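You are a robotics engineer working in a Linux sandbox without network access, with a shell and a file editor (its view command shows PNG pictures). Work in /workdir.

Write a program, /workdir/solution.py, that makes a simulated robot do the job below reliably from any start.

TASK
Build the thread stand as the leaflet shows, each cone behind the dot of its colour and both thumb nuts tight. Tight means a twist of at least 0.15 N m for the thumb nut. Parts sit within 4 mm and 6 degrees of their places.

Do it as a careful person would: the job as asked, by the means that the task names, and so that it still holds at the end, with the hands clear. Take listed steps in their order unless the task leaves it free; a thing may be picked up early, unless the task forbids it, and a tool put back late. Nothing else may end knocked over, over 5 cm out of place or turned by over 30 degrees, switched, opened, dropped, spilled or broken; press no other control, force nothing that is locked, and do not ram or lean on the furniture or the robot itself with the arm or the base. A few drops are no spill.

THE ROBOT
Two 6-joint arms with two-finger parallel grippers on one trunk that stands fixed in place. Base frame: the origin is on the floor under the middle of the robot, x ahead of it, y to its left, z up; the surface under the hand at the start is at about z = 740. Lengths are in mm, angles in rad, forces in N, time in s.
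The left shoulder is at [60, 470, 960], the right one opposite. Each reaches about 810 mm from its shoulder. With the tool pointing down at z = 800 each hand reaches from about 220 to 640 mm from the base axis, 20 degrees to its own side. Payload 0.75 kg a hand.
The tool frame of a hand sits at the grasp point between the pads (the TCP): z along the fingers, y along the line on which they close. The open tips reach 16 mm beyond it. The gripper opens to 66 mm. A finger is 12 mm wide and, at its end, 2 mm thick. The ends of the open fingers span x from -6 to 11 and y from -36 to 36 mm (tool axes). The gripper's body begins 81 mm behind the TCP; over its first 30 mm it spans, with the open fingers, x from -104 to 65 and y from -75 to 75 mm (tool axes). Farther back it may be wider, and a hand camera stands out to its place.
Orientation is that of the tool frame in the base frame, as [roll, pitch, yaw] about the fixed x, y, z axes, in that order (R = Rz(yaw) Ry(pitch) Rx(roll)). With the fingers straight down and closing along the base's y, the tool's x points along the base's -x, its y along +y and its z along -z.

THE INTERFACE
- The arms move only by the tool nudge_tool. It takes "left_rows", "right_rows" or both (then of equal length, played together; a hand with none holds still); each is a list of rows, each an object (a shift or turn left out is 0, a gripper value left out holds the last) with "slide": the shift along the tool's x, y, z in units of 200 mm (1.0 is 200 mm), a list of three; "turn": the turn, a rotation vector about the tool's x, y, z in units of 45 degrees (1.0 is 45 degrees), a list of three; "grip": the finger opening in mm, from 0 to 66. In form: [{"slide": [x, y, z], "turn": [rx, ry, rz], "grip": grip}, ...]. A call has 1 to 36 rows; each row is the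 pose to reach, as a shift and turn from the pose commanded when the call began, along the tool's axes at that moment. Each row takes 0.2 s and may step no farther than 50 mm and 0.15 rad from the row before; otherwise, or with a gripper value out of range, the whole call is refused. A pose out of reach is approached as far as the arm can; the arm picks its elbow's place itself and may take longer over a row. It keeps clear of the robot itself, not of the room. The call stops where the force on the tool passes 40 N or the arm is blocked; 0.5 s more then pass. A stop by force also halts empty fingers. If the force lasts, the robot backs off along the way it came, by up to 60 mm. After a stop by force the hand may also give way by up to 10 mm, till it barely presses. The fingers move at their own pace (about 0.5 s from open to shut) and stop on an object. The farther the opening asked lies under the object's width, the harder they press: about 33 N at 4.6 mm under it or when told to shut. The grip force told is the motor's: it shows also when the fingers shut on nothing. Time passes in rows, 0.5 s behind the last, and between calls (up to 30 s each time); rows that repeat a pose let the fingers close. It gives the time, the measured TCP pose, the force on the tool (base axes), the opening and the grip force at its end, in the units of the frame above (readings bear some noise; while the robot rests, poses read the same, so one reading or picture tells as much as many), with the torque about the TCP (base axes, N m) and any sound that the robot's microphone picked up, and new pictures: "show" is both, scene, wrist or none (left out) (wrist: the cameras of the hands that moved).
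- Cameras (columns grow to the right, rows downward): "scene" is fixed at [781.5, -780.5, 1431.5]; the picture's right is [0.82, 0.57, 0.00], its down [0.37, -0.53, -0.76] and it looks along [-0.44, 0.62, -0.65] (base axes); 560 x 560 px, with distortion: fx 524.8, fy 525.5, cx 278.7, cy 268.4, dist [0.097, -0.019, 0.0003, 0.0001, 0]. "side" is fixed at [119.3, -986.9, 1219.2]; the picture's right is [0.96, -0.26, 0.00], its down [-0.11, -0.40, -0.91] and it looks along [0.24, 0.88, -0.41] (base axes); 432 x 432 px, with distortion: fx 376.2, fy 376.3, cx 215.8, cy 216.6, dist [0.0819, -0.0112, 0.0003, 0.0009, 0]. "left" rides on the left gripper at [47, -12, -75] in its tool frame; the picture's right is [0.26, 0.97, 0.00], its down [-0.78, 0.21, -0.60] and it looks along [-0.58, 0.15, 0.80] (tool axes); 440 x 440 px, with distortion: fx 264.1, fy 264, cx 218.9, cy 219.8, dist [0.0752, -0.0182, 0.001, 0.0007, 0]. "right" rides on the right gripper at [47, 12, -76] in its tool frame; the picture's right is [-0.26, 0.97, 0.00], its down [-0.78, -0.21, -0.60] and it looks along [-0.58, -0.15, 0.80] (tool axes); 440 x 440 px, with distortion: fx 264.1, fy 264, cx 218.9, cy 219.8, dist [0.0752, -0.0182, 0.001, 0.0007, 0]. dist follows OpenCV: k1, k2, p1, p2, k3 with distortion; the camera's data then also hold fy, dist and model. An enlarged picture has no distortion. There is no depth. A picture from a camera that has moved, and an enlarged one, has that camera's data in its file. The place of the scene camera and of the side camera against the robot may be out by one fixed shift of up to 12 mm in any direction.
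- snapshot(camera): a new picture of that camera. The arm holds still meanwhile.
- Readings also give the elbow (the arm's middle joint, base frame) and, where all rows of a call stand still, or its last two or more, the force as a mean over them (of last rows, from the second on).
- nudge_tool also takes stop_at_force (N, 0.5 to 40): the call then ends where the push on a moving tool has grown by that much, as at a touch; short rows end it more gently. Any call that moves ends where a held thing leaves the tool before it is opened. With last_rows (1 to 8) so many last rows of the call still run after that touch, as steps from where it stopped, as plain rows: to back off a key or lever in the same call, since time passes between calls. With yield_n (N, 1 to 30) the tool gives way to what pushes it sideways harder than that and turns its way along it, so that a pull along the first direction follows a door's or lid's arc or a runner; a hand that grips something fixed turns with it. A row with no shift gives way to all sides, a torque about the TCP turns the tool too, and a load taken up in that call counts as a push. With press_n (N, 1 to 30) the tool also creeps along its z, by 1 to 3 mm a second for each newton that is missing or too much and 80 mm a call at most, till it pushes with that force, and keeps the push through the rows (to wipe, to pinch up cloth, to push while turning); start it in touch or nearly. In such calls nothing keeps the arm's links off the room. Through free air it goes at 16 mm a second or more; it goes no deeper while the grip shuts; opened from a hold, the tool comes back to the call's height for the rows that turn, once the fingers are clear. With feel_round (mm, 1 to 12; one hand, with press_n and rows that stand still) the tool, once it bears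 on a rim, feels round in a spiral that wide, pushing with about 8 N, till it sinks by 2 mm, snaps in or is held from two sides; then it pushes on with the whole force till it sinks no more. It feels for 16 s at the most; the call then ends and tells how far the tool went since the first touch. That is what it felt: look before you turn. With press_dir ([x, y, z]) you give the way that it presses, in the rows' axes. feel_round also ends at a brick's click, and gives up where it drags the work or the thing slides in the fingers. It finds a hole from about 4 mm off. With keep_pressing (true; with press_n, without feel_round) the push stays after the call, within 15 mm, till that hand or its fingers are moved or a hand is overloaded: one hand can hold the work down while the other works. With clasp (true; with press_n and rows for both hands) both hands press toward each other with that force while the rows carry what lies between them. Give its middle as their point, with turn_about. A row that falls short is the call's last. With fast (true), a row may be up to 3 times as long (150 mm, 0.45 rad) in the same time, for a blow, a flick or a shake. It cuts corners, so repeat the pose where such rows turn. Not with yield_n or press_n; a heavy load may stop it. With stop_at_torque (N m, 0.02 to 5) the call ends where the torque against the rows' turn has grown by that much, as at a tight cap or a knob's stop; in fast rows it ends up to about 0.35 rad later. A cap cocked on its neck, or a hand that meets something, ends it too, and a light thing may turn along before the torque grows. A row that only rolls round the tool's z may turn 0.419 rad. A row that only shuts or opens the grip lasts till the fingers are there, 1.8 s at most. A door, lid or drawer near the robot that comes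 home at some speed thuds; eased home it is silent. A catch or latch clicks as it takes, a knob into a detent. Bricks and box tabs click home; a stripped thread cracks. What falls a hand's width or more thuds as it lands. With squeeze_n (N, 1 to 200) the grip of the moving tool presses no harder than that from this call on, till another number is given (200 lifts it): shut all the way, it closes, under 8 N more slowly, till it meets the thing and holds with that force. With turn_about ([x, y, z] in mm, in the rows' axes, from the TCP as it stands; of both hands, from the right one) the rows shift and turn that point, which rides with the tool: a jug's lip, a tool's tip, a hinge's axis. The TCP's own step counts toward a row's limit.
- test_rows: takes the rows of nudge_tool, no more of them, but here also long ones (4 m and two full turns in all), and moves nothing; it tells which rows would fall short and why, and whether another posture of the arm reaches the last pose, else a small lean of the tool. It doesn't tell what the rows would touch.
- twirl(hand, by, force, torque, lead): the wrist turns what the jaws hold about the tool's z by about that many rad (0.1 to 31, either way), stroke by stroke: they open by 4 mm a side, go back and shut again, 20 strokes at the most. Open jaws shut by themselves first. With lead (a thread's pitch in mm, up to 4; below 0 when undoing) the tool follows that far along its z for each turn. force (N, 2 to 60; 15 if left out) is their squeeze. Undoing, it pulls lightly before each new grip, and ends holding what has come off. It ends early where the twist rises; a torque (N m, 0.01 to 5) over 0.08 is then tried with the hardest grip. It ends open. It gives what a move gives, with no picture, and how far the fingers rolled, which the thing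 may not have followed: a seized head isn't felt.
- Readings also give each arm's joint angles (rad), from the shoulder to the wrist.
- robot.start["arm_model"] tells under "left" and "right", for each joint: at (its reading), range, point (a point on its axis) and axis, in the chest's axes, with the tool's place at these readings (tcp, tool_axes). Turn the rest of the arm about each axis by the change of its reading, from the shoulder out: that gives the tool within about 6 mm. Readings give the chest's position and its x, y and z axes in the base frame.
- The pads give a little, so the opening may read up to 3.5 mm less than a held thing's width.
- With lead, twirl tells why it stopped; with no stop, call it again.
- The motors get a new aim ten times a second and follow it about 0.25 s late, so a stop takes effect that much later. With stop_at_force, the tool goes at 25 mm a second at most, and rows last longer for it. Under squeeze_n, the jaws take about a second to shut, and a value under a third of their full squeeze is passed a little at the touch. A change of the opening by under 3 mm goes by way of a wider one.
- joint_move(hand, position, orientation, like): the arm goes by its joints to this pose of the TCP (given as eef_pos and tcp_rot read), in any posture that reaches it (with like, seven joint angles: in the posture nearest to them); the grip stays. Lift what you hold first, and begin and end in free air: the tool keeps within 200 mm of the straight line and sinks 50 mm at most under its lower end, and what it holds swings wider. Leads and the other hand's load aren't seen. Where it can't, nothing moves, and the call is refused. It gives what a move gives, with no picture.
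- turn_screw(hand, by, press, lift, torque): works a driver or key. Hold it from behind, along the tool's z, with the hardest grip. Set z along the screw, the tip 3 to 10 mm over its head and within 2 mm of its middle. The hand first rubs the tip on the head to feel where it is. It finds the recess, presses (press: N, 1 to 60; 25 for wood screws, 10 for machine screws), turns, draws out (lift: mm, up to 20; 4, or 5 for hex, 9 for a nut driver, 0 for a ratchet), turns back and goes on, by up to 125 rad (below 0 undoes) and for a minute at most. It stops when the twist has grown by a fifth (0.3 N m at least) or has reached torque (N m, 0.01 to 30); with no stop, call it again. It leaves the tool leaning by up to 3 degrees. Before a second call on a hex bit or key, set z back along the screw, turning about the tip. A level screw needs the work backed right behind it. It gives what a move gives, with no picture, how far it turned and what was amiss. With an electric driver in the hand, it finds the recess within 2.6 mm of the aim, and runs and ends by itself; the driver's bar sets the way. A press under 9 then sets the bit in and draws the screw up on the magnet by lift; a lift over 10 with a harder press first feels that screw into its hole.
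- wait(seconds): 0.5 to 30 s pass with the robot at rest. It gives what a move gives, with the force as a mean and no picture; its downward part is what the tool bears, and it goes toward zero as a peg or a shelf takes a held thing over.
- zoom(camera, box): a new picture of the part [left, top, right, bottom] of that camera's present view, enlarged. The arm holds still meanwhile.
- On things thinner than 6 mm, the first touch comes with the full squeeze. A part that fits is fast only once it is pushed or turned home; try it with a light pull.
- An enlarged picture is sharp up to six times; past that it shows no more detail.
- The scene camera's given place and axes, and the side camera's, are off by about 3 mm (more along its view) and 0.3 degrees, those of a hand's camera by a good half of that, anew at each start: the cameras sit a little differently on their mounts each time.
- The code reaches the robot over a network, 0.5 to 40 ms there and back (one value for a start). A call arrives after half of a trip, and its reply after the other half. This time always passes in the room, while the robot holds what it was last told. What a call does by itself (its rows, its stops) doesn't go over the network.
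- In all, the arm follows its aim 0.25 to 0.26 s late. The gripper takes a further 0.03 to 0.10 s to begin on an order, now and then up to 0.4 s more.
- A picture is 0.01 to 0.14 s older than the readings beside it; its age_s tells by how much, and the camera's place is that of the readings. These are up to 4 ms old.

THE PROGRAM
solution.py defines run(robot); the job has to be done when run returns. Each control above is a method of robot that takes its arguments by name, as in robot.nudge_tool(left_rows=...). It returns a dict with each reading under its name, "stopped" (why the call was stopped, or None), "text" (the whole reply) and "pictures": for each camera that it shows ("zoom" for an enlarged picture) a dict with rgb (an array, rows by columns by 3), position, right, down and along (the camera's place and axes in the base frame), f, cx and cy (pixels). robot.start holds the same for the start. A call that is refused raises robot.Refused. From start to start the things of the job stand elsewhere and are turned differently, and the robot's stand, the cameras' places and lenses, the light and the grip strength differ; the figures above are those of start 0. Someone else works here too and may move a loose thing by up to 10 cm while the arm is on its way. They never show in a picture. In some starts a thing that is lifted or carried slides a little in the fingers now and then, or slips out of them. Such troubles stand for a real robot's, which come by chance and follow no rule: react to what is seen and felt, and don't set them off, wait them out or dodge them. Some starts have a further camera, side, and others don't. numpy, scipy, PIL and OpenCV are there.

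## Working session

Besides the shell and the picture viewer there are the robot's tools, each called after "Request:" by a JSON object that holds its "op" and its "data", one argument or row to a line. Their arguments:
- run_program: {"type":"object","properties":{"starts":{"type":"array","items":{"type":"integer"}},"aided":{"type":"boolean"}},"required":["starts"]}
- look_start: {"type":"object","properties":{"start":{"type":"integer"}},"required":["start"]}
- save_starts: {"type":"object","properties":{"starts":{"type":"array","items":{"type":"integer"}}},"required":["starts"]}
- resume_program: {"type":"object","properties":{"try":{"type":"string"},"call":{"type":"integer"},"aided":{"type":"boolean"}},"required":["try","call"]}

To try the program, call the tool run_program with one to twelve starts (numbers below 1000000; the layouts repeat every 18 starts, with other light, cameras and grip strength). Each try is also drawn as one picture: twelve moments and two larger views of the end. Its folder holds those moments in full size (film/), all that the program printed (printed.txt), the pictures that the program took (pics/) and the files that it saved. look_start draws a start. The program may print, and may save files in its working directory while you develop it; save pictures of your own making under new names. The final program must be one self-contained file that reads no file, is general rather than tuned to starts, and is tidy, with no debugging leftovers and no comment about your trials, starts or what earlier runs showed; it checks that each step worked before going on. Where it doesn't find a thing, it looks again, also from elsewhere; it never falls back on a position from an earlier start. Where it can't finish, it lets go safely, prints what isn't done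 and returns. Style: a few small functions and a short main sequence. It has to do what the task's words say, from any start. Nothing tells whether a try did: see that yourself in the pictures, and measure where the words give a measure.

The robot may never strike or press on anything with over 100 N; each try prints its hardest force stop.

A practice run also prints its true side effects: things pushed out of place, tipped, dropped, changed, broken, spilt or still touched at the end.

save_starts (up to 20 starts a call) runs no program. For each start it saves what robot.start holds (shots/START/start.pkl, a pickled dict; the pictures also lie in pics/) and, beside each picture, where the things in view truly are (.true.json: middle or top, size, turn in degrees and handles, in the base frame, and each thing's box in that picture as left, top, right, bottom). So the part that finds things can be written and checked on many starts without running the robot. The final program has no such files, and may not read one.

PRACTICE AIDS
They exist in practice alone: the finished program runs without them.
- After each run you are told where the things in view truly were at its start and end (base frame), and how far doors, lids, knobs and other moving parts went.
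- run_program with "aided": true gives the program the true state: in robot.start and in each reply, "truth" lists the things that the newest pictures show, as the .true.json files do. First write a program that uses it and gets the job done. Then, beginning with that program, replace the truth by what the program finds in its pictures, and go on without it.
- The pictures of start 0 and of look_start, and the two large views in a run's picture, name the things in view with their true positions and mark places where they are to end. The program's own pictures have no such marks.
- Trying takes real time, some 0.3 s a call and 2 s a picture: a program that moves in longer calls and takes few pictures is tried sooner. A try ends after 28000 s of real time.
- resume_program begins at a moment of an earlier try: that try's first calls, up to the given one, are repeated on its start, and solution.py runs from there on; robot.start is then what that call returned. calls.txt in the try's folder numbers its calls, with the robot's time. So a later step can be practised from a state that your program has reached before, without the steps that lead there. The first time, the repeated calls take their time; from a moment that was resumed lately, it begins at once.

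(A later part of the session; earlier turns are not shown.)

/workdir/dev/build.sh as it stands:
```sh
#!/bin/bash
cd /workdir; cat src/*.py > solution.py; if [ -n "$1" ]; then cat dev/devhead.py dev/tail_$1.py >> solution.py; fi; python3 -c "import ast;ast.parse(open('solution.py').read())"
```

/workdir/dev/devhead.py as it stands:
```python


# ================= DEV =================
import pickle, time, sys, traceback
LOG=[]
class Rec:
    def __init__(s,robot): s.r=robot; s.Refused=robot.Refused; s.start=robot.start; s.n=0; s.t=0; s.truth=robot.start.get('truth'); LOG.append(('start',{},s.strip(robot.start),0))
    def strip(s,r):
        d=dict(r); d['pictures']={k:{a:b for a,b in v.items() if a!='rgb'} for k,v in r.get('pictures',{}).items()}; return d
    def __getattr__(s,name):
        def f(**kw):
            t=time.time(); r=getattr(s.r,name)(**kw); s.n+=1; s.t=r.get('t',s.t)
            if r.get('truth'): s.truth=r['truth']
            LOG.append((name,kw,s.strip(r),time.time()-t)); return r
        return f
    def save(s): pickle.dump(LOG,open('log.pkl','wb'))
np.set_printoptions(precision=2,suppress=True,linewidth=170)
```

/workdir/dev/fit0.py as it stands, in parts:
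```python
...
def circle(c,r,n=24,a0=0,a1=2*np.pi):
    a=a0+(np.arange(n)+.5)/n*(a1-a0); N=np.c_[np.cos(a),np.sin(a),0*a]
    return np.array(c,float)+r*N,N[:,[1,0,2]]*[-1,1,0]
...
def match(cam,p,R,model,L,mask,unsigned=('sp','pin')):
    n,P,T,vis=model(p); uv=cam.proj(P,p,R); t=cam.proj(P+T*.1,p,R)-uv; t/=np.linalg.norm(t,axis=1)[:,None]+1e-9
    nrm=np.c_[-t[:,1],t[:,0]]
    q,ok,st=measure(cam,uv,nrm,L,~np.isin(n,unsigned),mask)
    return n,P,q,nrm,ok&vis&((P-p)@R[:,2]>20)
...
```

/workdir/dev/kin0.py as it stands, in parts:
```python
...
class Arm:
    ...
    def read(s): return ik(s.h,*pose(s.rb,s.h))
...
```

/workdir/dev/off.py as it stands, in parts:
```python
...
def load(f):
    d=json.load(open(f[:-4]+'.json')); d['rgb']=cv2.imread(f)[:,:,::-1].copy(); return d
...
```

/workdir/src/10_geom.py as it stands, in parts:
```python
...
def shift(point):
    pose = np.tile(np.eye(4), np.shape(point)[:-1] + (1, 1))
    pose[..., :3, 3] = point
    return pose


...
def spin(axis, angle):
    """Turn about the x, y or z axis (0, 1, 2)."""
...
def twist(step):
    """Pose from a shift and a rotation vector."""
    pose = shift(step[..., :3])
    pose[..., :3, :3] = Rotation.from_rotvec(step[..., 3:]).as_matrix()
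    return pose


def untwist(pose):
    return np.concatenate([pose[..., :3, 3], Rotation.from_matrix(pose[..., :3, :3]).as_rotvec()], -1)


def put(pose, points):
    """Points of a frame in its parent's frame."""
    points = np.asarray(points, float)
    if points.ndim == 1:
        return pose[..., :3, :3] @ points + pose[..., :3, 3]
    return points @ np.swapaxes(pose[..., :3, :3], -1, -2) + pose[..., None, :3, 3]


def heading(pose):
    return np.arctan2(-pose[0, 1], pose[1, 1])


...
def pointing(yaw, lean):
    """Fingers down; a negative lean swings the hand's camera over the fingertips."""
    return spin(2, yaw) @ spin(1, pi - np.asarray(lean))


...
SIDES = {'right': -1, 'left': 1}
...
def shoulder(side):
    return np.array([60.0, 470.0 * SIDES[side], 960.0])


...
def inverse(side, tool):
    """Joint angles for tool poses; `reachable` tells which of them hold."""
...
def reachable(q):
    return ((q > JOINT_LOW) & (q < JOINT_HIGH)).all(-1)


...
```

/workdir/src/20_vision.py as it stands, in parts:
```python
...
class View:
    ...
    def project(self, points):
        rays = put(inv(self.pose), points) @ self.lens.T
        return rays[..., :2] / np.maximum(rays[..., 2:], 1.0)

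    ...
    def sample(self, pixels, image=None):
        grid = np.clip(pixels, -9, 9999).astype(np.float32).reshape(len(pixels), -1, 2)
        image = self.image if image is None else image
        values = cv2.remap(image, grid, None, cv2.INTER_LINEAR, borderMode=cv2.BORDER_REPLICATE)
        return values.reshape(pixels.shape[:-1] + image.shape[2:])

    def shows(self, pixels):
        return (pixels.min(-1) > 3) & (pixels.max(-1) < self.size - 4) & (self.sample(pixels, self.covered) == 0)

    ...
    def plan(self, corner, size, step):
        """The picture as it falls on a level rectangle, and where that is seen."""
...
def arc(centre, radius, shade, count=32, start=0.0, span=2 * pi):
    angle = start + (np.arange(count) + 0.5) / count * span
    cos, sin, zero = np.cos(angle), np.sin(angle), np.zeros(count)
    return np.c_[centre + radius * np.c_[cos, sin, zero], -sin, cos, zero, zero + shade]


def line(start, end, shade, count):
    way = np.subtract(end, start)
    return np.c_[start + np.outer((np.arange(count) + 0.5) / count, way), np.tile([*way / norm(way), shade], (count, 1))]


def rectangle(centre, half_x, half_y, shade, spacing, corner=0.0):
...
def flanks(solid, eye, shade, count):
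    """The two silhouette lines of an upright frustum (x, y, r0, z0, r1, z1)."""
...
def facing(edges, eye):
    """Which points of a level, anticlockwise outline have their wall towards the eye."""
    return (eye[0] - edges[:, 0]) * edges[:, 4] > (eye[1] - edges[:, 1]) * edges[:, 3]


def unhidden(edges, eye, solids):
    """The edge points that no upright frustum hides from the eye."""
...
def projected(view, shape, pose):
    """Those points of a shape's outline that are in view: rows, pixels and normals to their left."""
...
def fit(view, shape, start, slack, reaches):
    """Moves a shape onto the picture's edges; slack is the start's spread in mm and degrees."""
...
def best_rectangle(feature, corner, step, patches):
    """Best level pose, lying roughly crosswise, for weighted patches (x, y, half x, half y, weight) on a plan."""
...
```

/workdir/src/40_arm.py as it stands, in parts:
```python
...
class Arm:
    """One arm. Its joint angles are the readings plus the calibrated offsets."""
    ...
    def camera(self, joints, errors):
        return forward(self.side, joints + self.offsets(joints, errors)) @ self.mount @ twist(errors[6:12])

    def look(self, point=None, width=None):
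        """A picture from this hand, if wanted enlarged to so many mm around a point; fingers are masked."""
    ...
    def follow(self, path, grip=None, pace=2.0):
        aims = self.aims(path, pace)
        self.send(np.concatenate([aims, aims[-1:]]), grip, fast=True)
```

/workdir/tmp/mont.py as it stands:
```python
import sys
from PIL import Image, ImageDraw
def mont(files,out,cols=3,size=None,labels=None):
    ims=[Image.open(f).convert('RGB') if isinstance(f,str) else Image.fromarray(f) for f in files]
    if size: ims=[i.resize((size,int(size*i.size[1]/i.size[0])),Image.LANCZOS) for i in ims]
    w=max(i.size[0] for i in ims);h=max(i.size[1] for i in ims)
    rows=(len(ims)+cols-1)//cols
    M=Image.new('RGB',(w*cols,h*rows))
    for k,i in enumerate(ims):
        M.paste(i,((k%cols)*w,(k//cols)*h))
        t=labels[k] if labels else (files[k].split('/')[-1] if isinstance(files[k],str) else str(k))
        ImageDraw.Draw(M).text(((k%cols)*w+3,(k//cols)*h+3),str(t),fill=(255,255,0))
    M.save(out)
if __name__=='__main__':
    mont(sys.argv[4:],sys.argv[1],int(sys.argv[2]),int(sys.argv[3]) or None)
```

View /workdir/tmp/a.png

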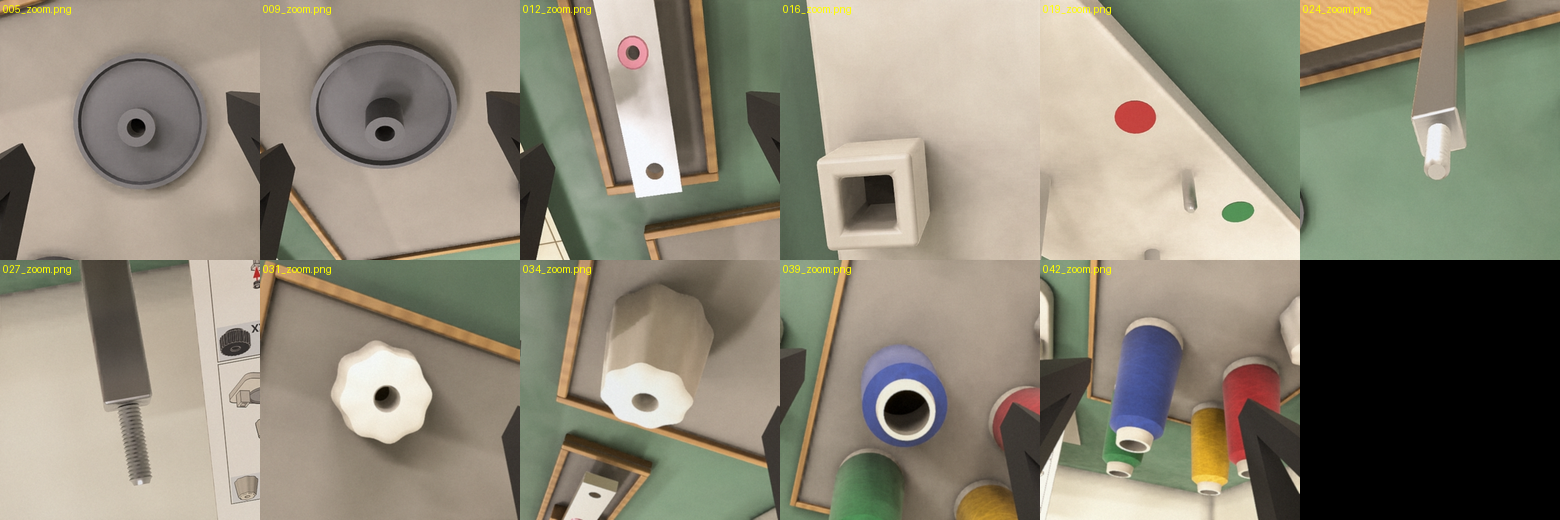

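```bash
cd /workdir && cat > dev/lib.py <<'EOF'
import os,sys,glob,json,pickle,time
os.environ['OPENBLAS_NUM_THREADS']='1'
for f in sorted(glob.glob('/workdir/src/*.py')): exec(compile(open(f).read(),f,'exec'))
sys.path.insert(0,'/workdir/tmp')
from mont import mont
np.set_printoptions(precision=2,suppress=True,linewidth=170)
def loadpic(f):
    d=json.load(open(f[:-4]+'.json')); d['rgb']=cv2.imread(f)[:,:,::-1].copy(); return d
def truth(s):
    T={}
    for f in glob.glob(f'/workdir/shots/{s%18}/pics/*.true.json'):
        for t in json.load(open(f))['things']: T[(t['name'],*t['centre'])]=t
    return list(T.values())
class Fake:
    def __init__(s,n=0): s.start=pickle.load(open(f'/workdir/shots/{n}/start.pkl','rb'))
    def zoom(s,camera,box): return {'pictures':{'zoom':s.start['pictures'][camera]}}
def overlay(view,items,k=2,mask=True):
    im=view.image.copy()
    if mask: im[view.covered>0]=im[view.covered>0]*.7+[40,0,0]
    im=cv2.resize(im.clip(0,255).astype(np.uint8),None,fx=k,fy=k,interpolation=cv2.INTER_CUBIC)
    for shape,pose,col in items:
        e,p,n=projected(view,shape,pose)
        for a in p: cv2.circle(im,tuple(((a+.5)*k).astype(int)),1,col,-1)
    return im
EOF
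cat > tmp/t5.py <<'EOF'
exec(open('dev/lib.py').read())
rb=Fake(); A={s:Arm(rb,s) for s in SIDES}
S=eval(sys.argv[1])
tot=0;ims=[]
for s,a in A.items():
    k=SIDES[s]
    for x,y,z,yaw,lean in S:
        T=shift([x,k*y,z])@pointing(radians(-k*yaw),radians(lean))@shift(-a.mount[:3,3]); q=inverse(s,T)
        if k<0: print(np.degrees(q).round(),reachable(q),T[:3,3].round())
        a.reading=q; v=a.look(); im,seen=v.plan([100,-800,745],(900,1600),4); tot=tot+seen
        if k<0: ims.append(seen)
def dr(t):
    im=cv2.resize(np.dstack([t]*3).astype(np.uint8),None,fx=2,fy=2,interpolation=0)
    for s in range(18):
        for t in truth(s): cv2.circle(im,(int((t['centre'][0]-100)/2),int((t['centre'][1]+800)/2)),2,(255,0,0),-1)
    return im.transpose(1,0,2)[::-1,::-1].copy()
mont([dr(np.minimum(tot*60,255))]+[dr(i*200) for i in ims],'tmp/a.png',3,480)
EOF
python3 tmp/t5.py "[(290,60,1200,15,-10),(280,300,1200,10,-10),(280,540,1200,10,-10),(500,260,1200,10,-2),(500,520,1200,5,-2),(600,400,1150,10,12)]"
```

```text
[ 54.  44.  11.   9. 132.  45.] False [ 325.  -63. 1117.]
[ 30.  -4.  84.   4. 109.  21.] True [ 314. -306. 1117.]
[-14. -11.  92.  -4. 108. -25.] True [ 314. -546. 1117.]
[ 23.  45.  11.   1. 126.  13.] False [ 545. -264. 1123.]
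[ -7.  43.  11.  -1. 128. -12.] False [ 545. -528. 1123.]
[  6.  49.  11.   1. 108.  -3.] False [ 663. -401. 1086.]
```

View /workdir/tmp/a.png

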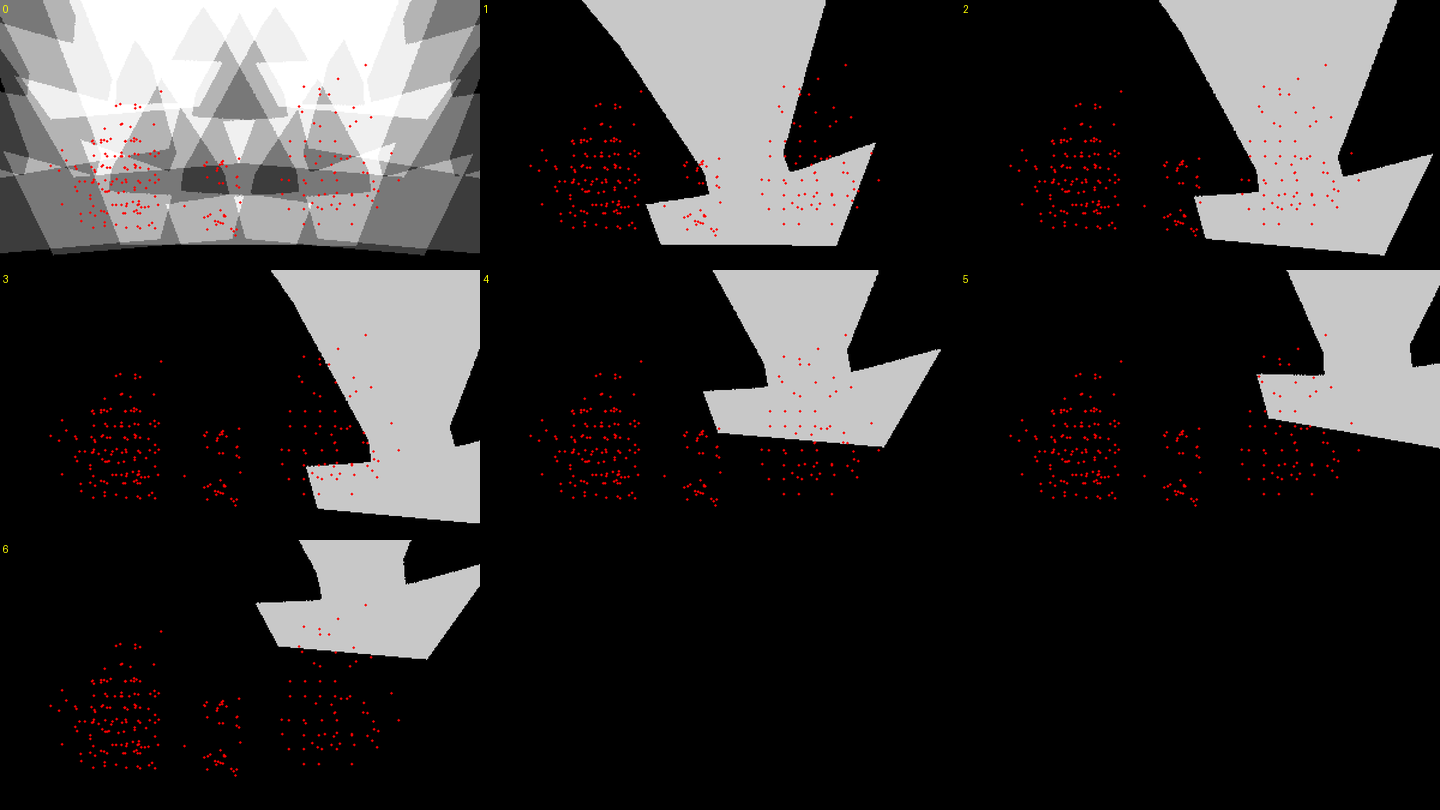

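```bash
cd /workdir && cat > src/30_models.py <<'EOF'
# ------------------------------------------------------------------- parts

TABLE, PLATE, SPINDLE_TOP, PIN_TOP, SOCKET_TOP = 740.0, 14.0, 101.0, 34.0, 43.6
SPINDLES = [(x, 11.0) for x in (109.5, 36.5, -36.5, -109.5)]
SOCKETS = [(160.0, 11.0), (-160.0, 11.0)]
PIN, DOT_ROW = (0.0, -37.0), -40.0
BASE_SOLIDS = ([(*at, 4, PLATE, 4, SPINDLE_TOP) for at in SPINDLES] + [(*PIN, 2.6, PLATE, 2.6, PIN_TOP)]
               + [(*at, 15, PLATE, 15, SOCKET_TOP) for at in SOCKETS])
HUES = {'red': 357, 'yellow': 44, 'green': 132, 'blue': 228}


def base_outline(eye):
    rim = rectangle((0, 0, 0), 177, 55, 1, 7, 14.4)
    rim[:, 2] = np.where(facing(rim, eye), PLATE - 11.8, PLATE - 1.1)
    edges = [rim] + [arc((x, DOT_ROW, PLATE + 0.2), 7.25, -1, 20) for x, _ in SPINDLES]
    edges += [flanks((x, y, 3.95, PLATE + 4, 3.95, SPINDLE_TOP - 5), eye, 0, 10) for x, y in SPINDLES]
    edges += [rectangle((x, y, SOCKET_TOP), 6.4, 6.4, -1, 3, 1.5) for x, y in SOCKETS]
    return unhidden(np.vstack(edges), eye, BASE_SOLIDS)


def colour_at(view, points):
    """Median colour of those points that are in view, or None."""
    pixels = view.project(points)
    shown = view.shows(pixels)
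    return np.median(view.sample(pixels)[shown], 0) if shown.mean() > 0.3 else None


def colour_name(rgb):
    if rgb is None or np.ptp(rgb) < 0.25 * rgb.max():
        return None
    hue = cv2.cvtColor(np.float32([[rgb]]), cv2.COLOR_RGB2HSV)[0, 0, 0]
    return min(HUES, key=lambda name: abs((hue - HUES[name] + 180) % 360 - 180))


def dot_colours(view, base):
    white = colour_at(view, put(base, line((-150, -20, PLATE), (150, -20, PLATE), 0, 30)[:, :3]))
    dots = [colour_at(view, put(base, arc((x, DOT_ROW, PLATE), 3, 0, 8)[:, :3])) for x, _ in SPINDLES]
    return [None if dot is None or white is None else colour_name(dot / white) for dot in dots]


def greenness(image):
    return (2 * image[..., 1] - image[..., 0] - image[..., 2]) / (image.sum(-1) + 10)


def find_base(view):
    """The base in a wide view: a pale plate on the green mat, with four dots."""
    corner = np.array([200, -350, TABLE + PLATE])
    image, seen = view.plan(corner, (450, 800), 4)
    pale = (greenness(image) < 0.07) & (image.mean(2) > 0.5 * np.percentile(image[seen], 95))
    _, pose = best_rectangle((2 * pale - 1) * seen, corner, 4, [(0, 0, 177, 55, 3), (0, 0, 197, 75, -2)])
    matches = [fit(view, base_outline, pose @ spin(2, turn), [20, 20, 20, 4, 4, 4], [20, 14, 9, 5, 3, 2])
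               for turn in (0, pi)]
    return max(matches, key=lambda match: match.count)


EOF
cat > src/50_world.py <<'EOF'
# ------------------------------------------------------------------- bench

ERROR_SPREAD = np.r_[radians([2, 2, 2, 2.5, 2.5, 2.5]), 2, 2, 2, radians([0.25] * 3), radians([0.03, 0.05])]
SIGHT_SPREAD = np.r_[0.3, 0.3, 0.3, radians([0.07] * 3)]


class Bench:
    """What is known of the robot's errors and of the things on the table."""

    def __init__(self, robot):
        self.robot = robot
        self.arms = [Arm(robot, side) for side in SIDES]
        self.place = np.zeros(3)        # x, y and heading of the base
        self.doubt = np.diag(np.r_[ERROR_SPREAD, ERROR_SPREAD, 100, 100, 1] ** 2)
        self.colours, self.parts, self.fixtures = [], [], []

    @property
    def base(self):
        return shift([*self.place[:2], TABLE]) @ spin(2, self.place[2])

    def calibrate(self, arm, view, match, moved=0.0):
        """Kalman update of an arm's errors and the base's place from one sighting of the base."""
        seen = inv(view.pose) @ match.pose
        carry = np.kron(np.eye(2), seen[:3, :3])
        carry[:3, 3:] = np.cross(seen[:3, 3], seen[:3, :3], axis=0)
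        noise = carry @ inv(match.information) @ carry.T + np.diag(SIGHT_SPREAD ** 2)
        own = np.r_[14 * self.arms.index(arm) + np.arange(14), 28:31]
        self.doubt += np.diag(np.r_[0.005 * ERROR_SPREAD, 0.005 * ERROR_SPREAD, moved, moved, moved / 150] ** 2)

        def miss(x):
            base = shift([*x[14:16], TABLE]) @ spin(2, x[16])
            return untwist(inv(arm.camera(view.joints, x[:14])) @ base @ inv(seen))

        state = before = np.r_[self.arms[0].errors, self.arms[1].errors, self.place]
        slopes = np.zeros((6, len(state)))
        for _ in range(3):
            now = miss(state[own])
            slopes[:, own] = np.transpose([miss(state[own] + step) - now for step in 1e-5 * np.eye(17)]) / 1e-5
            gain = self.doubt @ slopes.T @ inv(slopes @ self.doubt @ slopes.T + noise)
            state = before - gain @ (now - slopes @ (state - before))
        self.doubt -= gain @ slopes @ self.doubt
        self.doubt = (self.doubt + self.doubt.T) / 2
        self.arms[0].errors, self.arms[1].errors, self.place = np.split(state, [14, 28])
        view.pose = arm.camera(view.joints, arm.errors)


EOF
cat > dev/tail_survey.py <<'EOF'
FIRST=[(350,130,1050,70,-5),(380,160,1050,35,0)]
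SURVEY=[(300,120,1060,20,-10),(290,320,1070,10,-10),(290,510,1070,10,-10),(490,480,1040,5,-3),(480,260,1040,10,-3)]
CAL=[(60,260,-100,0),(0,260,-40,5),(60,260,30,0),(40,260,100,0),(0,190,150,-20),(70,180,80,-5),(0,180,0,10),(70,180,-70,-10),(20,190,-150,-20)]
def run(robot):
    rb=Rec(robot); t0=time.time(); V=[]; out=open('out.txt','w')
    try:
        B=Bench(rb)
        park=lambda s:inverse(s,shift([270,SIDES[s]*450,1060])@pointing(0,0))
        B.arms[1].follow([park('left')])
        def sight(a,v,m):
            e=untwist(inv(B.base)@m.pose); print(a.side,round(m.share,2),m.count,e[:3],np.degrees(e[3:]),file=out)
            if m.share>.6 and m.count>90: B.calibrate(a,v,m)
        for a in B.arms:
            s=a.side;k=SIDES[s]
            for x,y,z,yaw,lean in FIRST:
                a.follow([inverse(s,shift([x,k*y,z])@pointing(radians(-k*yaw),radians(lean)))]); v=a.look(); V.append((s,'first',v)); m=find_base(v)
                c=dot_colours(v,m.pose); print(c,file=out)
                if set(c)==set(HUES):
                    if not B.colours: B.place=np.r_[m.pose[:2,3],heading(m.pose)]; B.colours=c
                    sight(a,v,m)
            for dy,d,yaw,lean in CAL:
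                p=B.base[:3,3]+[0,k*dy,14]; az=np.arctan2(*(p-shoulder(s))[1::-1])
                T=shift(p)@pointing(az+radians(-k*yaw),radians(lean))@shift([20,0,-d])
                for i in range(30):
                    q=inverse(s,T)
                    if reachable(q): break
                    T=shift(-8*np.array([np.cos(az),np.sin(az),0]))@T
                a.follow([q]); v=a.look(); V.append((s,'cal',v)); sight(a,v,fit(v,base_outline,B.base,[8,8,8,2,2,2],[20,14,9,5,3,2]))
            q=a.q.copy(); q[1]-=.3; a.follow([q])
            for x,y,z,yaw,lean in SURVEY:
                a.follow([inverse(s,shift([x,k*y,z])@pointing(radians(-k*yaw),radians(lean)))]); V.append((s,'survey',a.look()))
            a.follow([park(s)])
        print(B.place[:2],np.degrees(B.place[2]).round(1),[np.degrees(a.errors[:6]) for a in B.arms],[a.errors[6:9] for a in B.arms])
        print(np.sqrt(np.diag(B.doubt))*np.r_[([57]*6+[1]*3+[57]*5)*2,1,1,57],file=out)
    finally:
        rb.save(); print(time.time()-t0); out.close()
        A={a.side:a for a in B.arms}
        for s,_,v in V: v.pose=A[s].camera(v.joints,A[s].errors); v.image=v.image.astype(np.uint8)
        pickle.dump(([(s,t,v.__dict__) for s,t,v in V],B.place,[a.errors for a in B.arms]),open('views.pkl','wb'))
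EOF
dev/build.sh survey
cat > tmp/t6.py <<'EOF'
exec(open('dev/lib.py').read())
ims=[]
for n in (0,3,7,9):
  for s in SIDES:
    a=Arm(Fake(n),s); v=a.look(); t=time.time(); m=find_base(v); print(n,s,round(m.share,2),m.count,m.pose[:3,3],dot_colours(v,m.pose),round(time.time()-t,2))
    ims.append(overlay(v,[(base_outline,m.pose,(255,0,255))]))
mont(ims,'tmp/a.png',4,380)
EOF
python3 tmp/t6.py
```

```text
0 right 0.85 202 [363.83   5.57 751.73] ['blue', 'red', 'green', None] 0.16
0 left 0.75 160 [386.14   1.19 759.81] [None, 'red', 'green', 'yellow'] 0.14
3 right 0.91 172 [442.86  26.91 745.48] ['blue', 'red', 'green', 'yellow'] 0.13
3 left 0.86 182 [442.53  29.15 758.47] ['blue', 'red', 'green', 'yellow'] 0.13
7 right 0.86 96 [424.73 126.2  759.4 ] ['blue', 'red', None, None] 0.12
7 left 0.94 189 [446.97 123.85 749.34] ['blue', 'red', 'green', 'yellow'] 0.13
9 right 0.78 151 [362.91   6.9  749.92] [None, 'red', None, 'yellow'] 0.13
9 left 0.79 156 [384.23  26.23 735.81] ['blue', 'red', 'green', None] 0.13
```

View /workdir/tmp/a.png

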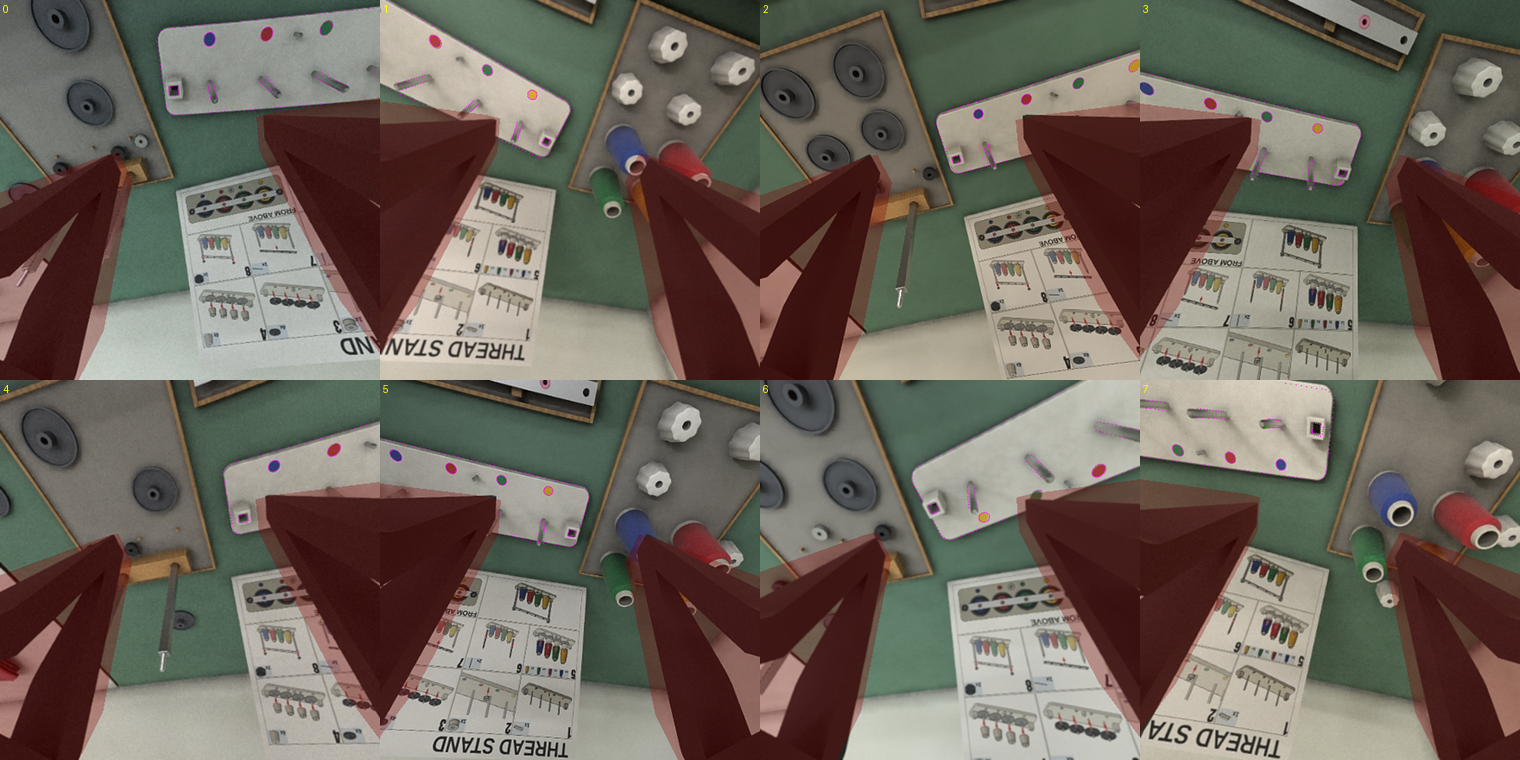

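Request:
{"op": "run_program", "data": {
  "starts": [0,8]
}}

```text
start 0: the program ran to its end; ended at 63 s after 69 calls; force stops 0; side effects: none; picture: runs/010_start0/film.png
truly, at the start (base frame, mm): thread stand base middle [381.0, 11.0, 790.0], turned -102.0 degrees; cone dish middle [489.0, -505.0, 749.0], turned 79.0 degrees; cone holder middle [248.0, 303.0, 766.0], turned -91.0 degrees; yellow overlock cone middle [490.0, 394.0, 802.0], turned -112.0 degrees; cone dish middle [252.0, -263.0, 755.0], turned -90.0 degrees; cone holder middle [250.0, 413.0, 766.0], turned -91.0 degrees; green overlock cone middle [487.0, 298.0, 802.0], turned -91.0 degrees; cone dish middle [353.0, -284.0, 755.0], turned 41.0 degrees; cone holder middle [316.0, 272.0, 766.0], turned 66.0 degrees; red overlock cone middle [402.0, 410.0, 802.0], turned -91.0 degrees; cone dish middle [595.0, -387.0, 749.0], turned -104.0 degrees; cone holder middle [321.0, 377.0, 766.0], turned 168.0 degrees; blue overlock cone middle [399.0, 300.0, 802.0], turned -91.0 degrees; thread guide bar middle [215.0, 14.0, 764.0], turned -92.0 degrees; square post middle [478.0, -268.0, 856.0], turned -90.0 degrees; square post middle [478.0, -368.0, 856.0], turned -90.0 degrees
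truly, at the end (base frame, mm): thread stand base middle [381.0, 11.0, 790.0], turned -102.0 degrees; cone dish middle [489.0, -505.0, 749.0], turned 79.0 degrees; cone holder middle [248.0, 303.0, 766.0], turned -91.0 degrees; yellow overlock cone middle [490.0, 394.0, 802.0], turned -112.0 degrees; cone dish middle [252.0, -263.0, 755.0], turned -90.0 degrees; cone holder middle [250.0, 413.0, 766.0], turned -91.0 degrees; green overlock cone middle [487.0, 298.0, 802.0], turned -91.0 degrees; cone dish middle [353.0, -284.0, 755.0], turned 41.0 degrees; cone holder middle [316.0, 272.0, 766.0], turned 66.0 degrees; red overlock cone middle [402.0, 410.0, 802.0], turned -91.0 degrees; cone dish middle [595.0, -387.0, 749.0], turned -104.0 degrees; cone holder middle [321.0, 377.0, 766.0], turned 168.0 degrees; blue overlock cone middle [399.0, 300.0, 802.0], turned -91.0 degrees; thread guide bar middle [215.0, 14.0, 764.0], turned -92.0 degrees; square post middle [478.0, -268.0, 856.0], turned -90.0 degrees; square post middle [478.0, -368.0, 856.0], turned -90.0 degrees
[381.18  14.79] -101.0 [array([ 1.1 ,  0.29, -0.15, -1.05, -1.47,  0.99]), array([ 1.31, -0.04, -0.02, -1.7 ,  2.2 , -1.24])] [array([ 0.43, -0.77,  1.62]), array([-0.95, -1.22,  1.95])]
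71.68513226509094

start 8: the program ran to its end; ended at 61 s after 69 calls; force stops 0; side effects: none; picture: runs/010_start8/film.png
truly, at the start (base frame, mm): thread stand base middle [470.0, 2.0, 790.0], turned -95.0 degrees; cone dish middle [352.0, -373.0, 755.0], turned -90.0 degrees; cone holder middle [345.0, 283.0, 766.0], turned -89.0 degrees; yellow overlock cone middle [584.0, 396.0, 802.0], turned -89.0 degrees; cone dish middle [454.0, -254.0, 755.0], turned -62.0 degrees; cone holder middle [695.0, 263.0, 760.0], turned -77.0 degrees; green overlock cone middle [585.0, 286.0, 802.0], turned -89.0 degrees; cone dish middle [783.0, -420.0, 749.0], turned 156.0 degrees; cone holder middle [417.0, 283.0, 766.0], turned -89.0 degrees; red overlock cone middle [479.0, 417.0, 802.0], turned 65.0 degrees; cone dish middle [470.0, -357.0, 755.0], turned 109.0 degrees; cone holder middle [394.0, 424.0, 766.0], turned -46.0 degrees; blue overlock cone middle [497.0, 285.0, 802.0], turned -89.0 degrees; thread guide bar middle [324.0, -1.0, 764.0], turned -84.0 degrees; square post middle [578.0, -268.0, 856.0], turned -90.0 degrees; square post middle [578.0, -368.0, 856.0], turned -90.0 degrees
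truly, at the end (base frame, mm): thread stand base middle [470.0, 2.0, 790.0], turned -95.0 degrees; cone dish middle [352.0, -373.0, 755.0], turned -90.0 degrees; cone holder middle [345.0, 283.0, 766.0], turned -89.0 degrees; yellow overlock cone middle [584.0, 396.0, 802.0], turned -89.0 degrees; cone dish middle [454.0, -254.0, 755.0], turned -62.0 degrees; cone holder middle [695.0, 263.0, 760.0], turned -77.0 degrees; green overlock cone middle [585.0, 286.0, 802.0], turned -89.0 degrees; cone dish middle [783.0, -420.0, 749.0], turned 156.0 degrees; cone holder middle [417.0, 283.0, 766.0], turned -89.0 degrees; red overlock cone middle [479.0, 417.0, 802.0], turned 65.0 degrees; cone dish middle [470.0, -357.0, 755.0], turned 109.0 degrees; cone holder middle [394.0, 424.0, 766.0], turned -46.0 degrees; blue overlock cone middle [497.0, 285.0, 802.0], turned -89.0 degrees; thread guide bar middle [324.0, -1.0, 764.0], turned -84.0 degrees; square post middle [578.0, -268.0, 856.0], turned -90.0 degrees; square post middle [578.0, -368.0, 856.0], turned -90.0 degrees
[473.68  -1.14] -95.7 [array([-0.17, -0.02,  0.5 , -0.82, -0.63,  2.9 ]), array([-0.17, -0.08, -0.01, -0.35, -1.31,  0.65])] [array([ 2.86, -0.18, -0.  ]), array([-2.05,  2.05,  2.94])]
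71.39279270172119
```

```bash
cd /workdir && cat runs/010_start8/out.txt; cat >> dev/lib.py <<'EOF'
def views(run):
    V,place,err=pickle.load(open(f'/workdir/runs/{run}/views.pkl','rb')); out=[]
    for s,t,d in V:
        v=object.__new__(View); v.__dict__.update(d); v.image=v.image.astype(np.float32); v.side=s; v.tag=t; out.append(v)
    return out,place,err
EOF
cat > tmp/t6.py <<'EOF'
exec(open('dev/lib.py').read())
V,pl,err=views('010_start8'); B=shift([*pl[:2],740])@spin(2,pl[2])
mont([overlay(v,[(base_outline,B,(255,0,255))],mask=False) for v in V],'tmp/a.png',8,200)
EOF
python3 tmp/t6.py
```

```text
['blue', 'red', 'green', 'yellow']
right 0.84 276 [-0.    0.    0.11] [-0.33  0.8  -0.  ]
['blue', 'red', None, None]
right 0.92 154 [ 3.65 -1.59  2.89] [-0.6  -0.47  0.13]
right 0.92 275 [ 3.54  1.62 -1.08] [-0.27 -0.38 -0.11]
right 0.87 263 [ 2.66 -0.43  0.1 ] [-0.29 -0.41 -0.09]
right 0.85 203 [ 0.25 -0.92  0.39] [-0.04 -0.48  0.02]
right 0.96 251 [-0.32 -0.1  -0.15] [-0.09 -0.12 -0.01]
right 0.92 241 [ 0.69 -0.47 -0.67] [ 0.17 -0.04  0.03]
right 0.91 172 [ 0.42  0.39 -0.2 ] [-0.06  0.11  0.19]
right 0.98 191 [ 0.31  0.01 -0.2 ] [0.06 0.08 0.07]
right 0.96 218 [0.2  0.17 0.17] [ 0.07 -0.11  0.05]
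['blue', 'red', 'green', 'yellow']
left 0.73 237 [-14.54  -0.87  -3.99] [-1.16  0.76  0.65]
[None, None, 'green', 'yellow']
left 0.91 148 [ 8.49 -2.41  1.46] [ 0.43  0.11 -0.02]
left 0.93 276 [ 0.15 -1.39 -1.1 ] [0.2  0.36 0.22]
left 0.9 273 [-1.16 -1.75  0.38] [-0.09  0.14 -0.01]
left 0.93 206 [-0.24 -0.51  1.01] [ 0.09  0.32 -0.09]
left 0.92 251 [-1.66 -1.04 -0.55] [ 0.1   0.4  -0.04]
left 0.94 264 [-0.59 -0.29  0.15] [ 0.22  0.03 -0.24]
left 0.99 189 [-0.77  0.04 -0.6 ] [0.09 0.14 0.14]
left 0.99 184 [0.61 0.07 0.32] [ 0.08 -0.12 -0.  ]
left 0.97 216 [-0.64  0.34  0.11] [ 0.15  0.29 -0.06]
[0.07 0.29 0.31 0.06 0.12 0.27 0.27 0.41 0.62 0.04 0.15 0.2  0.02 0.05 0.06 0.29 0.32 0.04 0.11 0.27 0.27 0.42 0.64 0.04 0.15 0.2  0.02 0.05 0.51 0.5  0.09]
```

View /workdir/tmp/a.png

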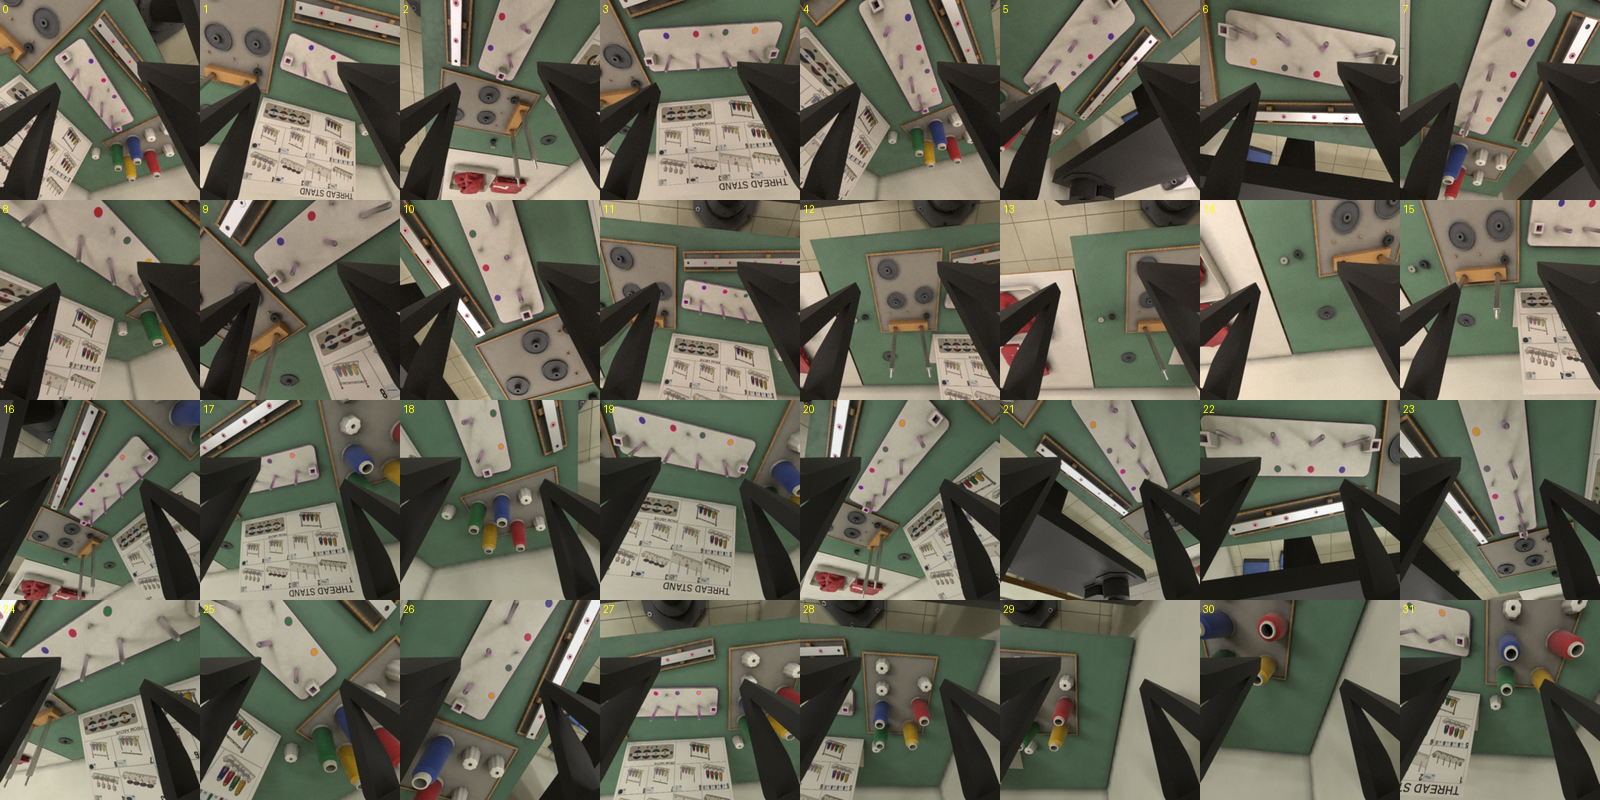

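```bash
cd /workdir && cat > tmp/t7.py <<'EOF'
exec(open('dev/lib.py').read())
from scipy.optimize import least_squares
for run in sys.argv[1:]:
  n=int(run.split('start')[1]); V,pl,err=views(run); B=shift([*pl[:2],740])@spin(2,pl[2]); F=Fake(n%18); print(F.start['chest position'],F.start['chest axes'][0])
  tb=[t for t in truth(n) if 'base' in t['name']][0]; BT=shift([*tb['centre'][:2],740])@spin(2,radians(tb['yaw']))
  for s in SIDES:
    a=Arm(F,s); D=[]
    for v in V:
        if v.side!=s: continue
        m=fit(v,base_outline,B,[8,8,8,2,2,2],[9,5,3,2])
        if m.count<100: continue
        seen=inv(v.pose)@m.pose; carry=np.kron(np.eye(2),seen[:3,:3]); carry[:3,3:]=np.cross(seen[:3,3],seen[:3,:3],axis=0)
        N=carry@inv(m.information)@carry.T+np.diag(SIGHT_SPREAD**2); D.append((v.joints,seen,np.linalg.cholesky(inv(N)).T))
    for name,ex in (('none',[1e-3]*6),('xyz',[5,5,5,1e-6,1e-6,.01]),('z',[.3,.3,5,1e-6,1e-6,.005]),('all',[5,5,5,.01,.01,.01])):
        S=np.r_[ERROR_SPREAD,ex]
        raw=lambda x:[untwist(inv(a.camera(j,(x*S)[:14]))@shift(BT[:3,3])@twist((x*S)[14:])@shift(-BT[:3,3])@BT@inv(seen)) for j,seen,W in D]
        r=least_squares(lambda x:np.r_[np.concatenate([d[2]@e for d,e in zip(D,raw(x))]),x],np.zeros(20)); x=r.x*S; sd=np.sqrt(np.diag(inv(r.jac.T@r.jac)))*S
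        print(run,s,len(D),name,'cost',round(2*r.cost),np.degrees(x[:6]),x[6:9],np.degrees(x[9:14]),x[14:17],np.degrees(x[17:]),sd[14:17])
EOF
python3 tmp/t7.py 010_start0 010_start8
```

```text
[0.2, 0.0, 960.1] [1.0, -0.0002, 0.0]
010_start0 right 12 none cost 81 [ 0.97 -0.71  0.51 -1.11 -1.41  1.74] [ 0.5  -1.4   2.52] [-0.09  0.02  0.03  0.03 -0.01] [0. 0. 0.] [-0.12  0.11  0.09] [0. 0. 0.]
010_start0 right 12 xyz cost 42 [ 0.71  0.23 -0.35 -1.1  -1.33  1.31] [ 0.47 -0.38  0.93] [-0.09 -0.02 -0.01 -0.01 -0.  ] [3.87 1.36 1.4 ] [-0.   -0.    0.27] [3.15 2.17 1.6 ]
010_start0 right 12 z cost 61 [ 0.95 -0.86  0.26 -1.11 -1.19  1.41] [ 0.43 -0.1   0.5 ] [-0.1  -0.01  0.    0.03 -0.01] [0.29 0.36 5.21] [-0.   0.   0.4] [0.29 0.28 1.29]
010_start0 right 12 all cost 37 [ 0.74  0.61 -0.39 -1.22 -1.31  1.26] [ 0.5  -0.13  0.44] [-0.11 -0.02 -0.01 -0.01 -0.  ] [ 3.5  -0.21 -1.8 ] [-0.38  0.11  0.34] [3.22 2.32 2.79]
010_start0 left 12 none cost 109 [ 0.96  0.86 -0.97 -1.51  2.35 -0.78] [-0.99 -0.52  0.66] [ 0.19 -0.06 -0.04 -0.03 -0.  ] [-0. -0. -0.] [ 0.09 -0.19  0.14] [0. 0. 0.]
010_start0 left 12 xyz cost 71 [ 0.56  0.08 -0.34 -1.64  2.33 -1.55] [-0.9  -1.22  1.79] [ 0.22 -0.14 -0.11  0.   -0.  ] [-4.98 -0.8   0.27] [ 0.   -0.    0.54] [3.08 2.2  1.6 ]
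010_start0 left 12 z cost 86 [ 1.02  0.77 -0.8  -1.65  2.3  -1.41] [-0.93 -1.3   1.88] [ 0.21 -0.12 -0.09 -0.03 -0.  ] [-0.22  0.14 -1.61] [ 0.   -0.    0.85] [0.29 0.29 1.35]
010_start0 left 12 all cost 56 [ 0.53  0.23 -0.39 -1.39  2.35 -1.39] [-1.02 -0.86  1.15] [ 0.21 -0.12 -0.09  0.01 -0.  ] [-4.2   0.79 -0.82] [ 0.32 -0.14  0.34] [3.15 2.33 2.71]
[0.0, -0.1, 959.8] [1.0, -0.0002, 0.0]
010_start8 right 13 none cost 92 [ 0.27  0.11  0.5  -0.84 -0.62  2.73] [ 2.87  0.1  -0.29] [ 0.08  0.01 -0.01 -0.01 -0.03] [-0.  0. -0.] [-0.04 -0.03 -0.11] [0. 0. 0.]
010_start8 right 13 xyz cost 80 [ 0.4  -0.13  0.63 -0.81 -0.58  2.96] [ 2.89 -0.04 -0.13] [ 0.09  0.03  0.01  0.   -0.03] [-1.33  0.55  0.77] [-0.    0.   -0.23] [2.94 2.56 1.62]
010_start8 right 13 z cost 82 [ 0.27  0.    0.56 -0.8  -0.61  2.94] [ 2.89 -0.1  -0.03] [ 0.09  0.02  0.01 -0.   -0.03] [-0.09 -0.05  0.12] [-0.    0.   -0.33] [0.28 0.28 1.33]
010_start8 right 13 all cost 75 [ 0.4   0.34  0.6  -0.8  -0.55  2.97] [ 2.88  0.11 -0.43] [ 0.08  0.03  0.01 -0.   -0.04] [-2.52 -0.68 -3.55] [-0.33  0.32 -0.24] [2.99 2.63 2.61]
010_start8 left 13 none cost 224 [-0.24 -1.58  1.25 -0.37 -1.32  0.15] [-2.11  1.43  4.08] [-0.03  0.17  0.16  0.09 -0.06] [ 0. -0.  0.] [ 0.15  0.21 -0.23] [0. 0. 0.]
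010_start8 left 13 xyz cost 100 [ 0.05 -0.2   0.09 -0.35 -1.32  0.65] [-2.05  2.01  3.07] [-0.03  0.22  0.21  0.02 -0.05] [ 5.48 -1.46 -0.02] [ 0.   -0.   -0.46] [2.92 2.6  1.65]
010_start8 left 13 z cost 157 [-0.22 -1.61  0.82 -0.35 -1.04  0.62] [-2.03  2.9   1.84] [-0.04  0.21  0.2   0.08 -0.07] [ 0.7  -0.69  6.43] [ 0.   0.  -0.7] [0.29 0.28 1.38]
010_start8 left 13 all cost 97 [ 0.02 -0.14  0.08 -0.24 -1.33  0.68] [-2.09  2.1   2.92] [-0.03  0.22  0.21  0.02 -0.04] [ 5.63 -0.94 -0.62] [ 0.13 -0.06 -0.52] [2.97 2.67 2.61]
```

```bash
cd /workdir && cat > tmp/t6.py <<'EOF'
exec(open('dev/lib.py').read())
ims=[]
for run in ('010_start0','010_start8'):
  V,pl,err=views(run)
  for v in V:
    if v.tag=='survey' and v.side=='right':
        im,seen=v.plan([150,-700,756],(700,800),2); ims.append((im*seen[...,None]).astype(np.uint8))
mont([ims[i] for i in (0,1,2,4,5,6,7,9)],'tmp/a.png',4,400)
EOF
python3 tmp/t6.py; cat runs/006_start2/pics/005_zoom.json;  cat runs/006_start2/pics/004*.json
```

```text
{"position": [308.1, -222.9, 916.0], "right": [0.2396, 0.9663, -0.0937], "down": [0.9333, -0.2027, 0.2964], "along": [0.2674, -0.1584, -0.9505], "f": 535.7, "cx": 217.9, "cy": 321.6, "age_s": 0.043}{"position": [308.1, -222.9, 916.0], "right": [0.2396, 0.9663, -0.0937], "down": [0.9333, -0.2027, 0.2964], "along": [0.2674, -0.1584, -0.9505], "f": 264.1, "cx": 218.9, "cy": 219.8, "fy": 264.0, "dist": [0.0752, -0.0182, 0.001, 0.0007, 0], "model": "radial", "age_s": 0.023}
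```

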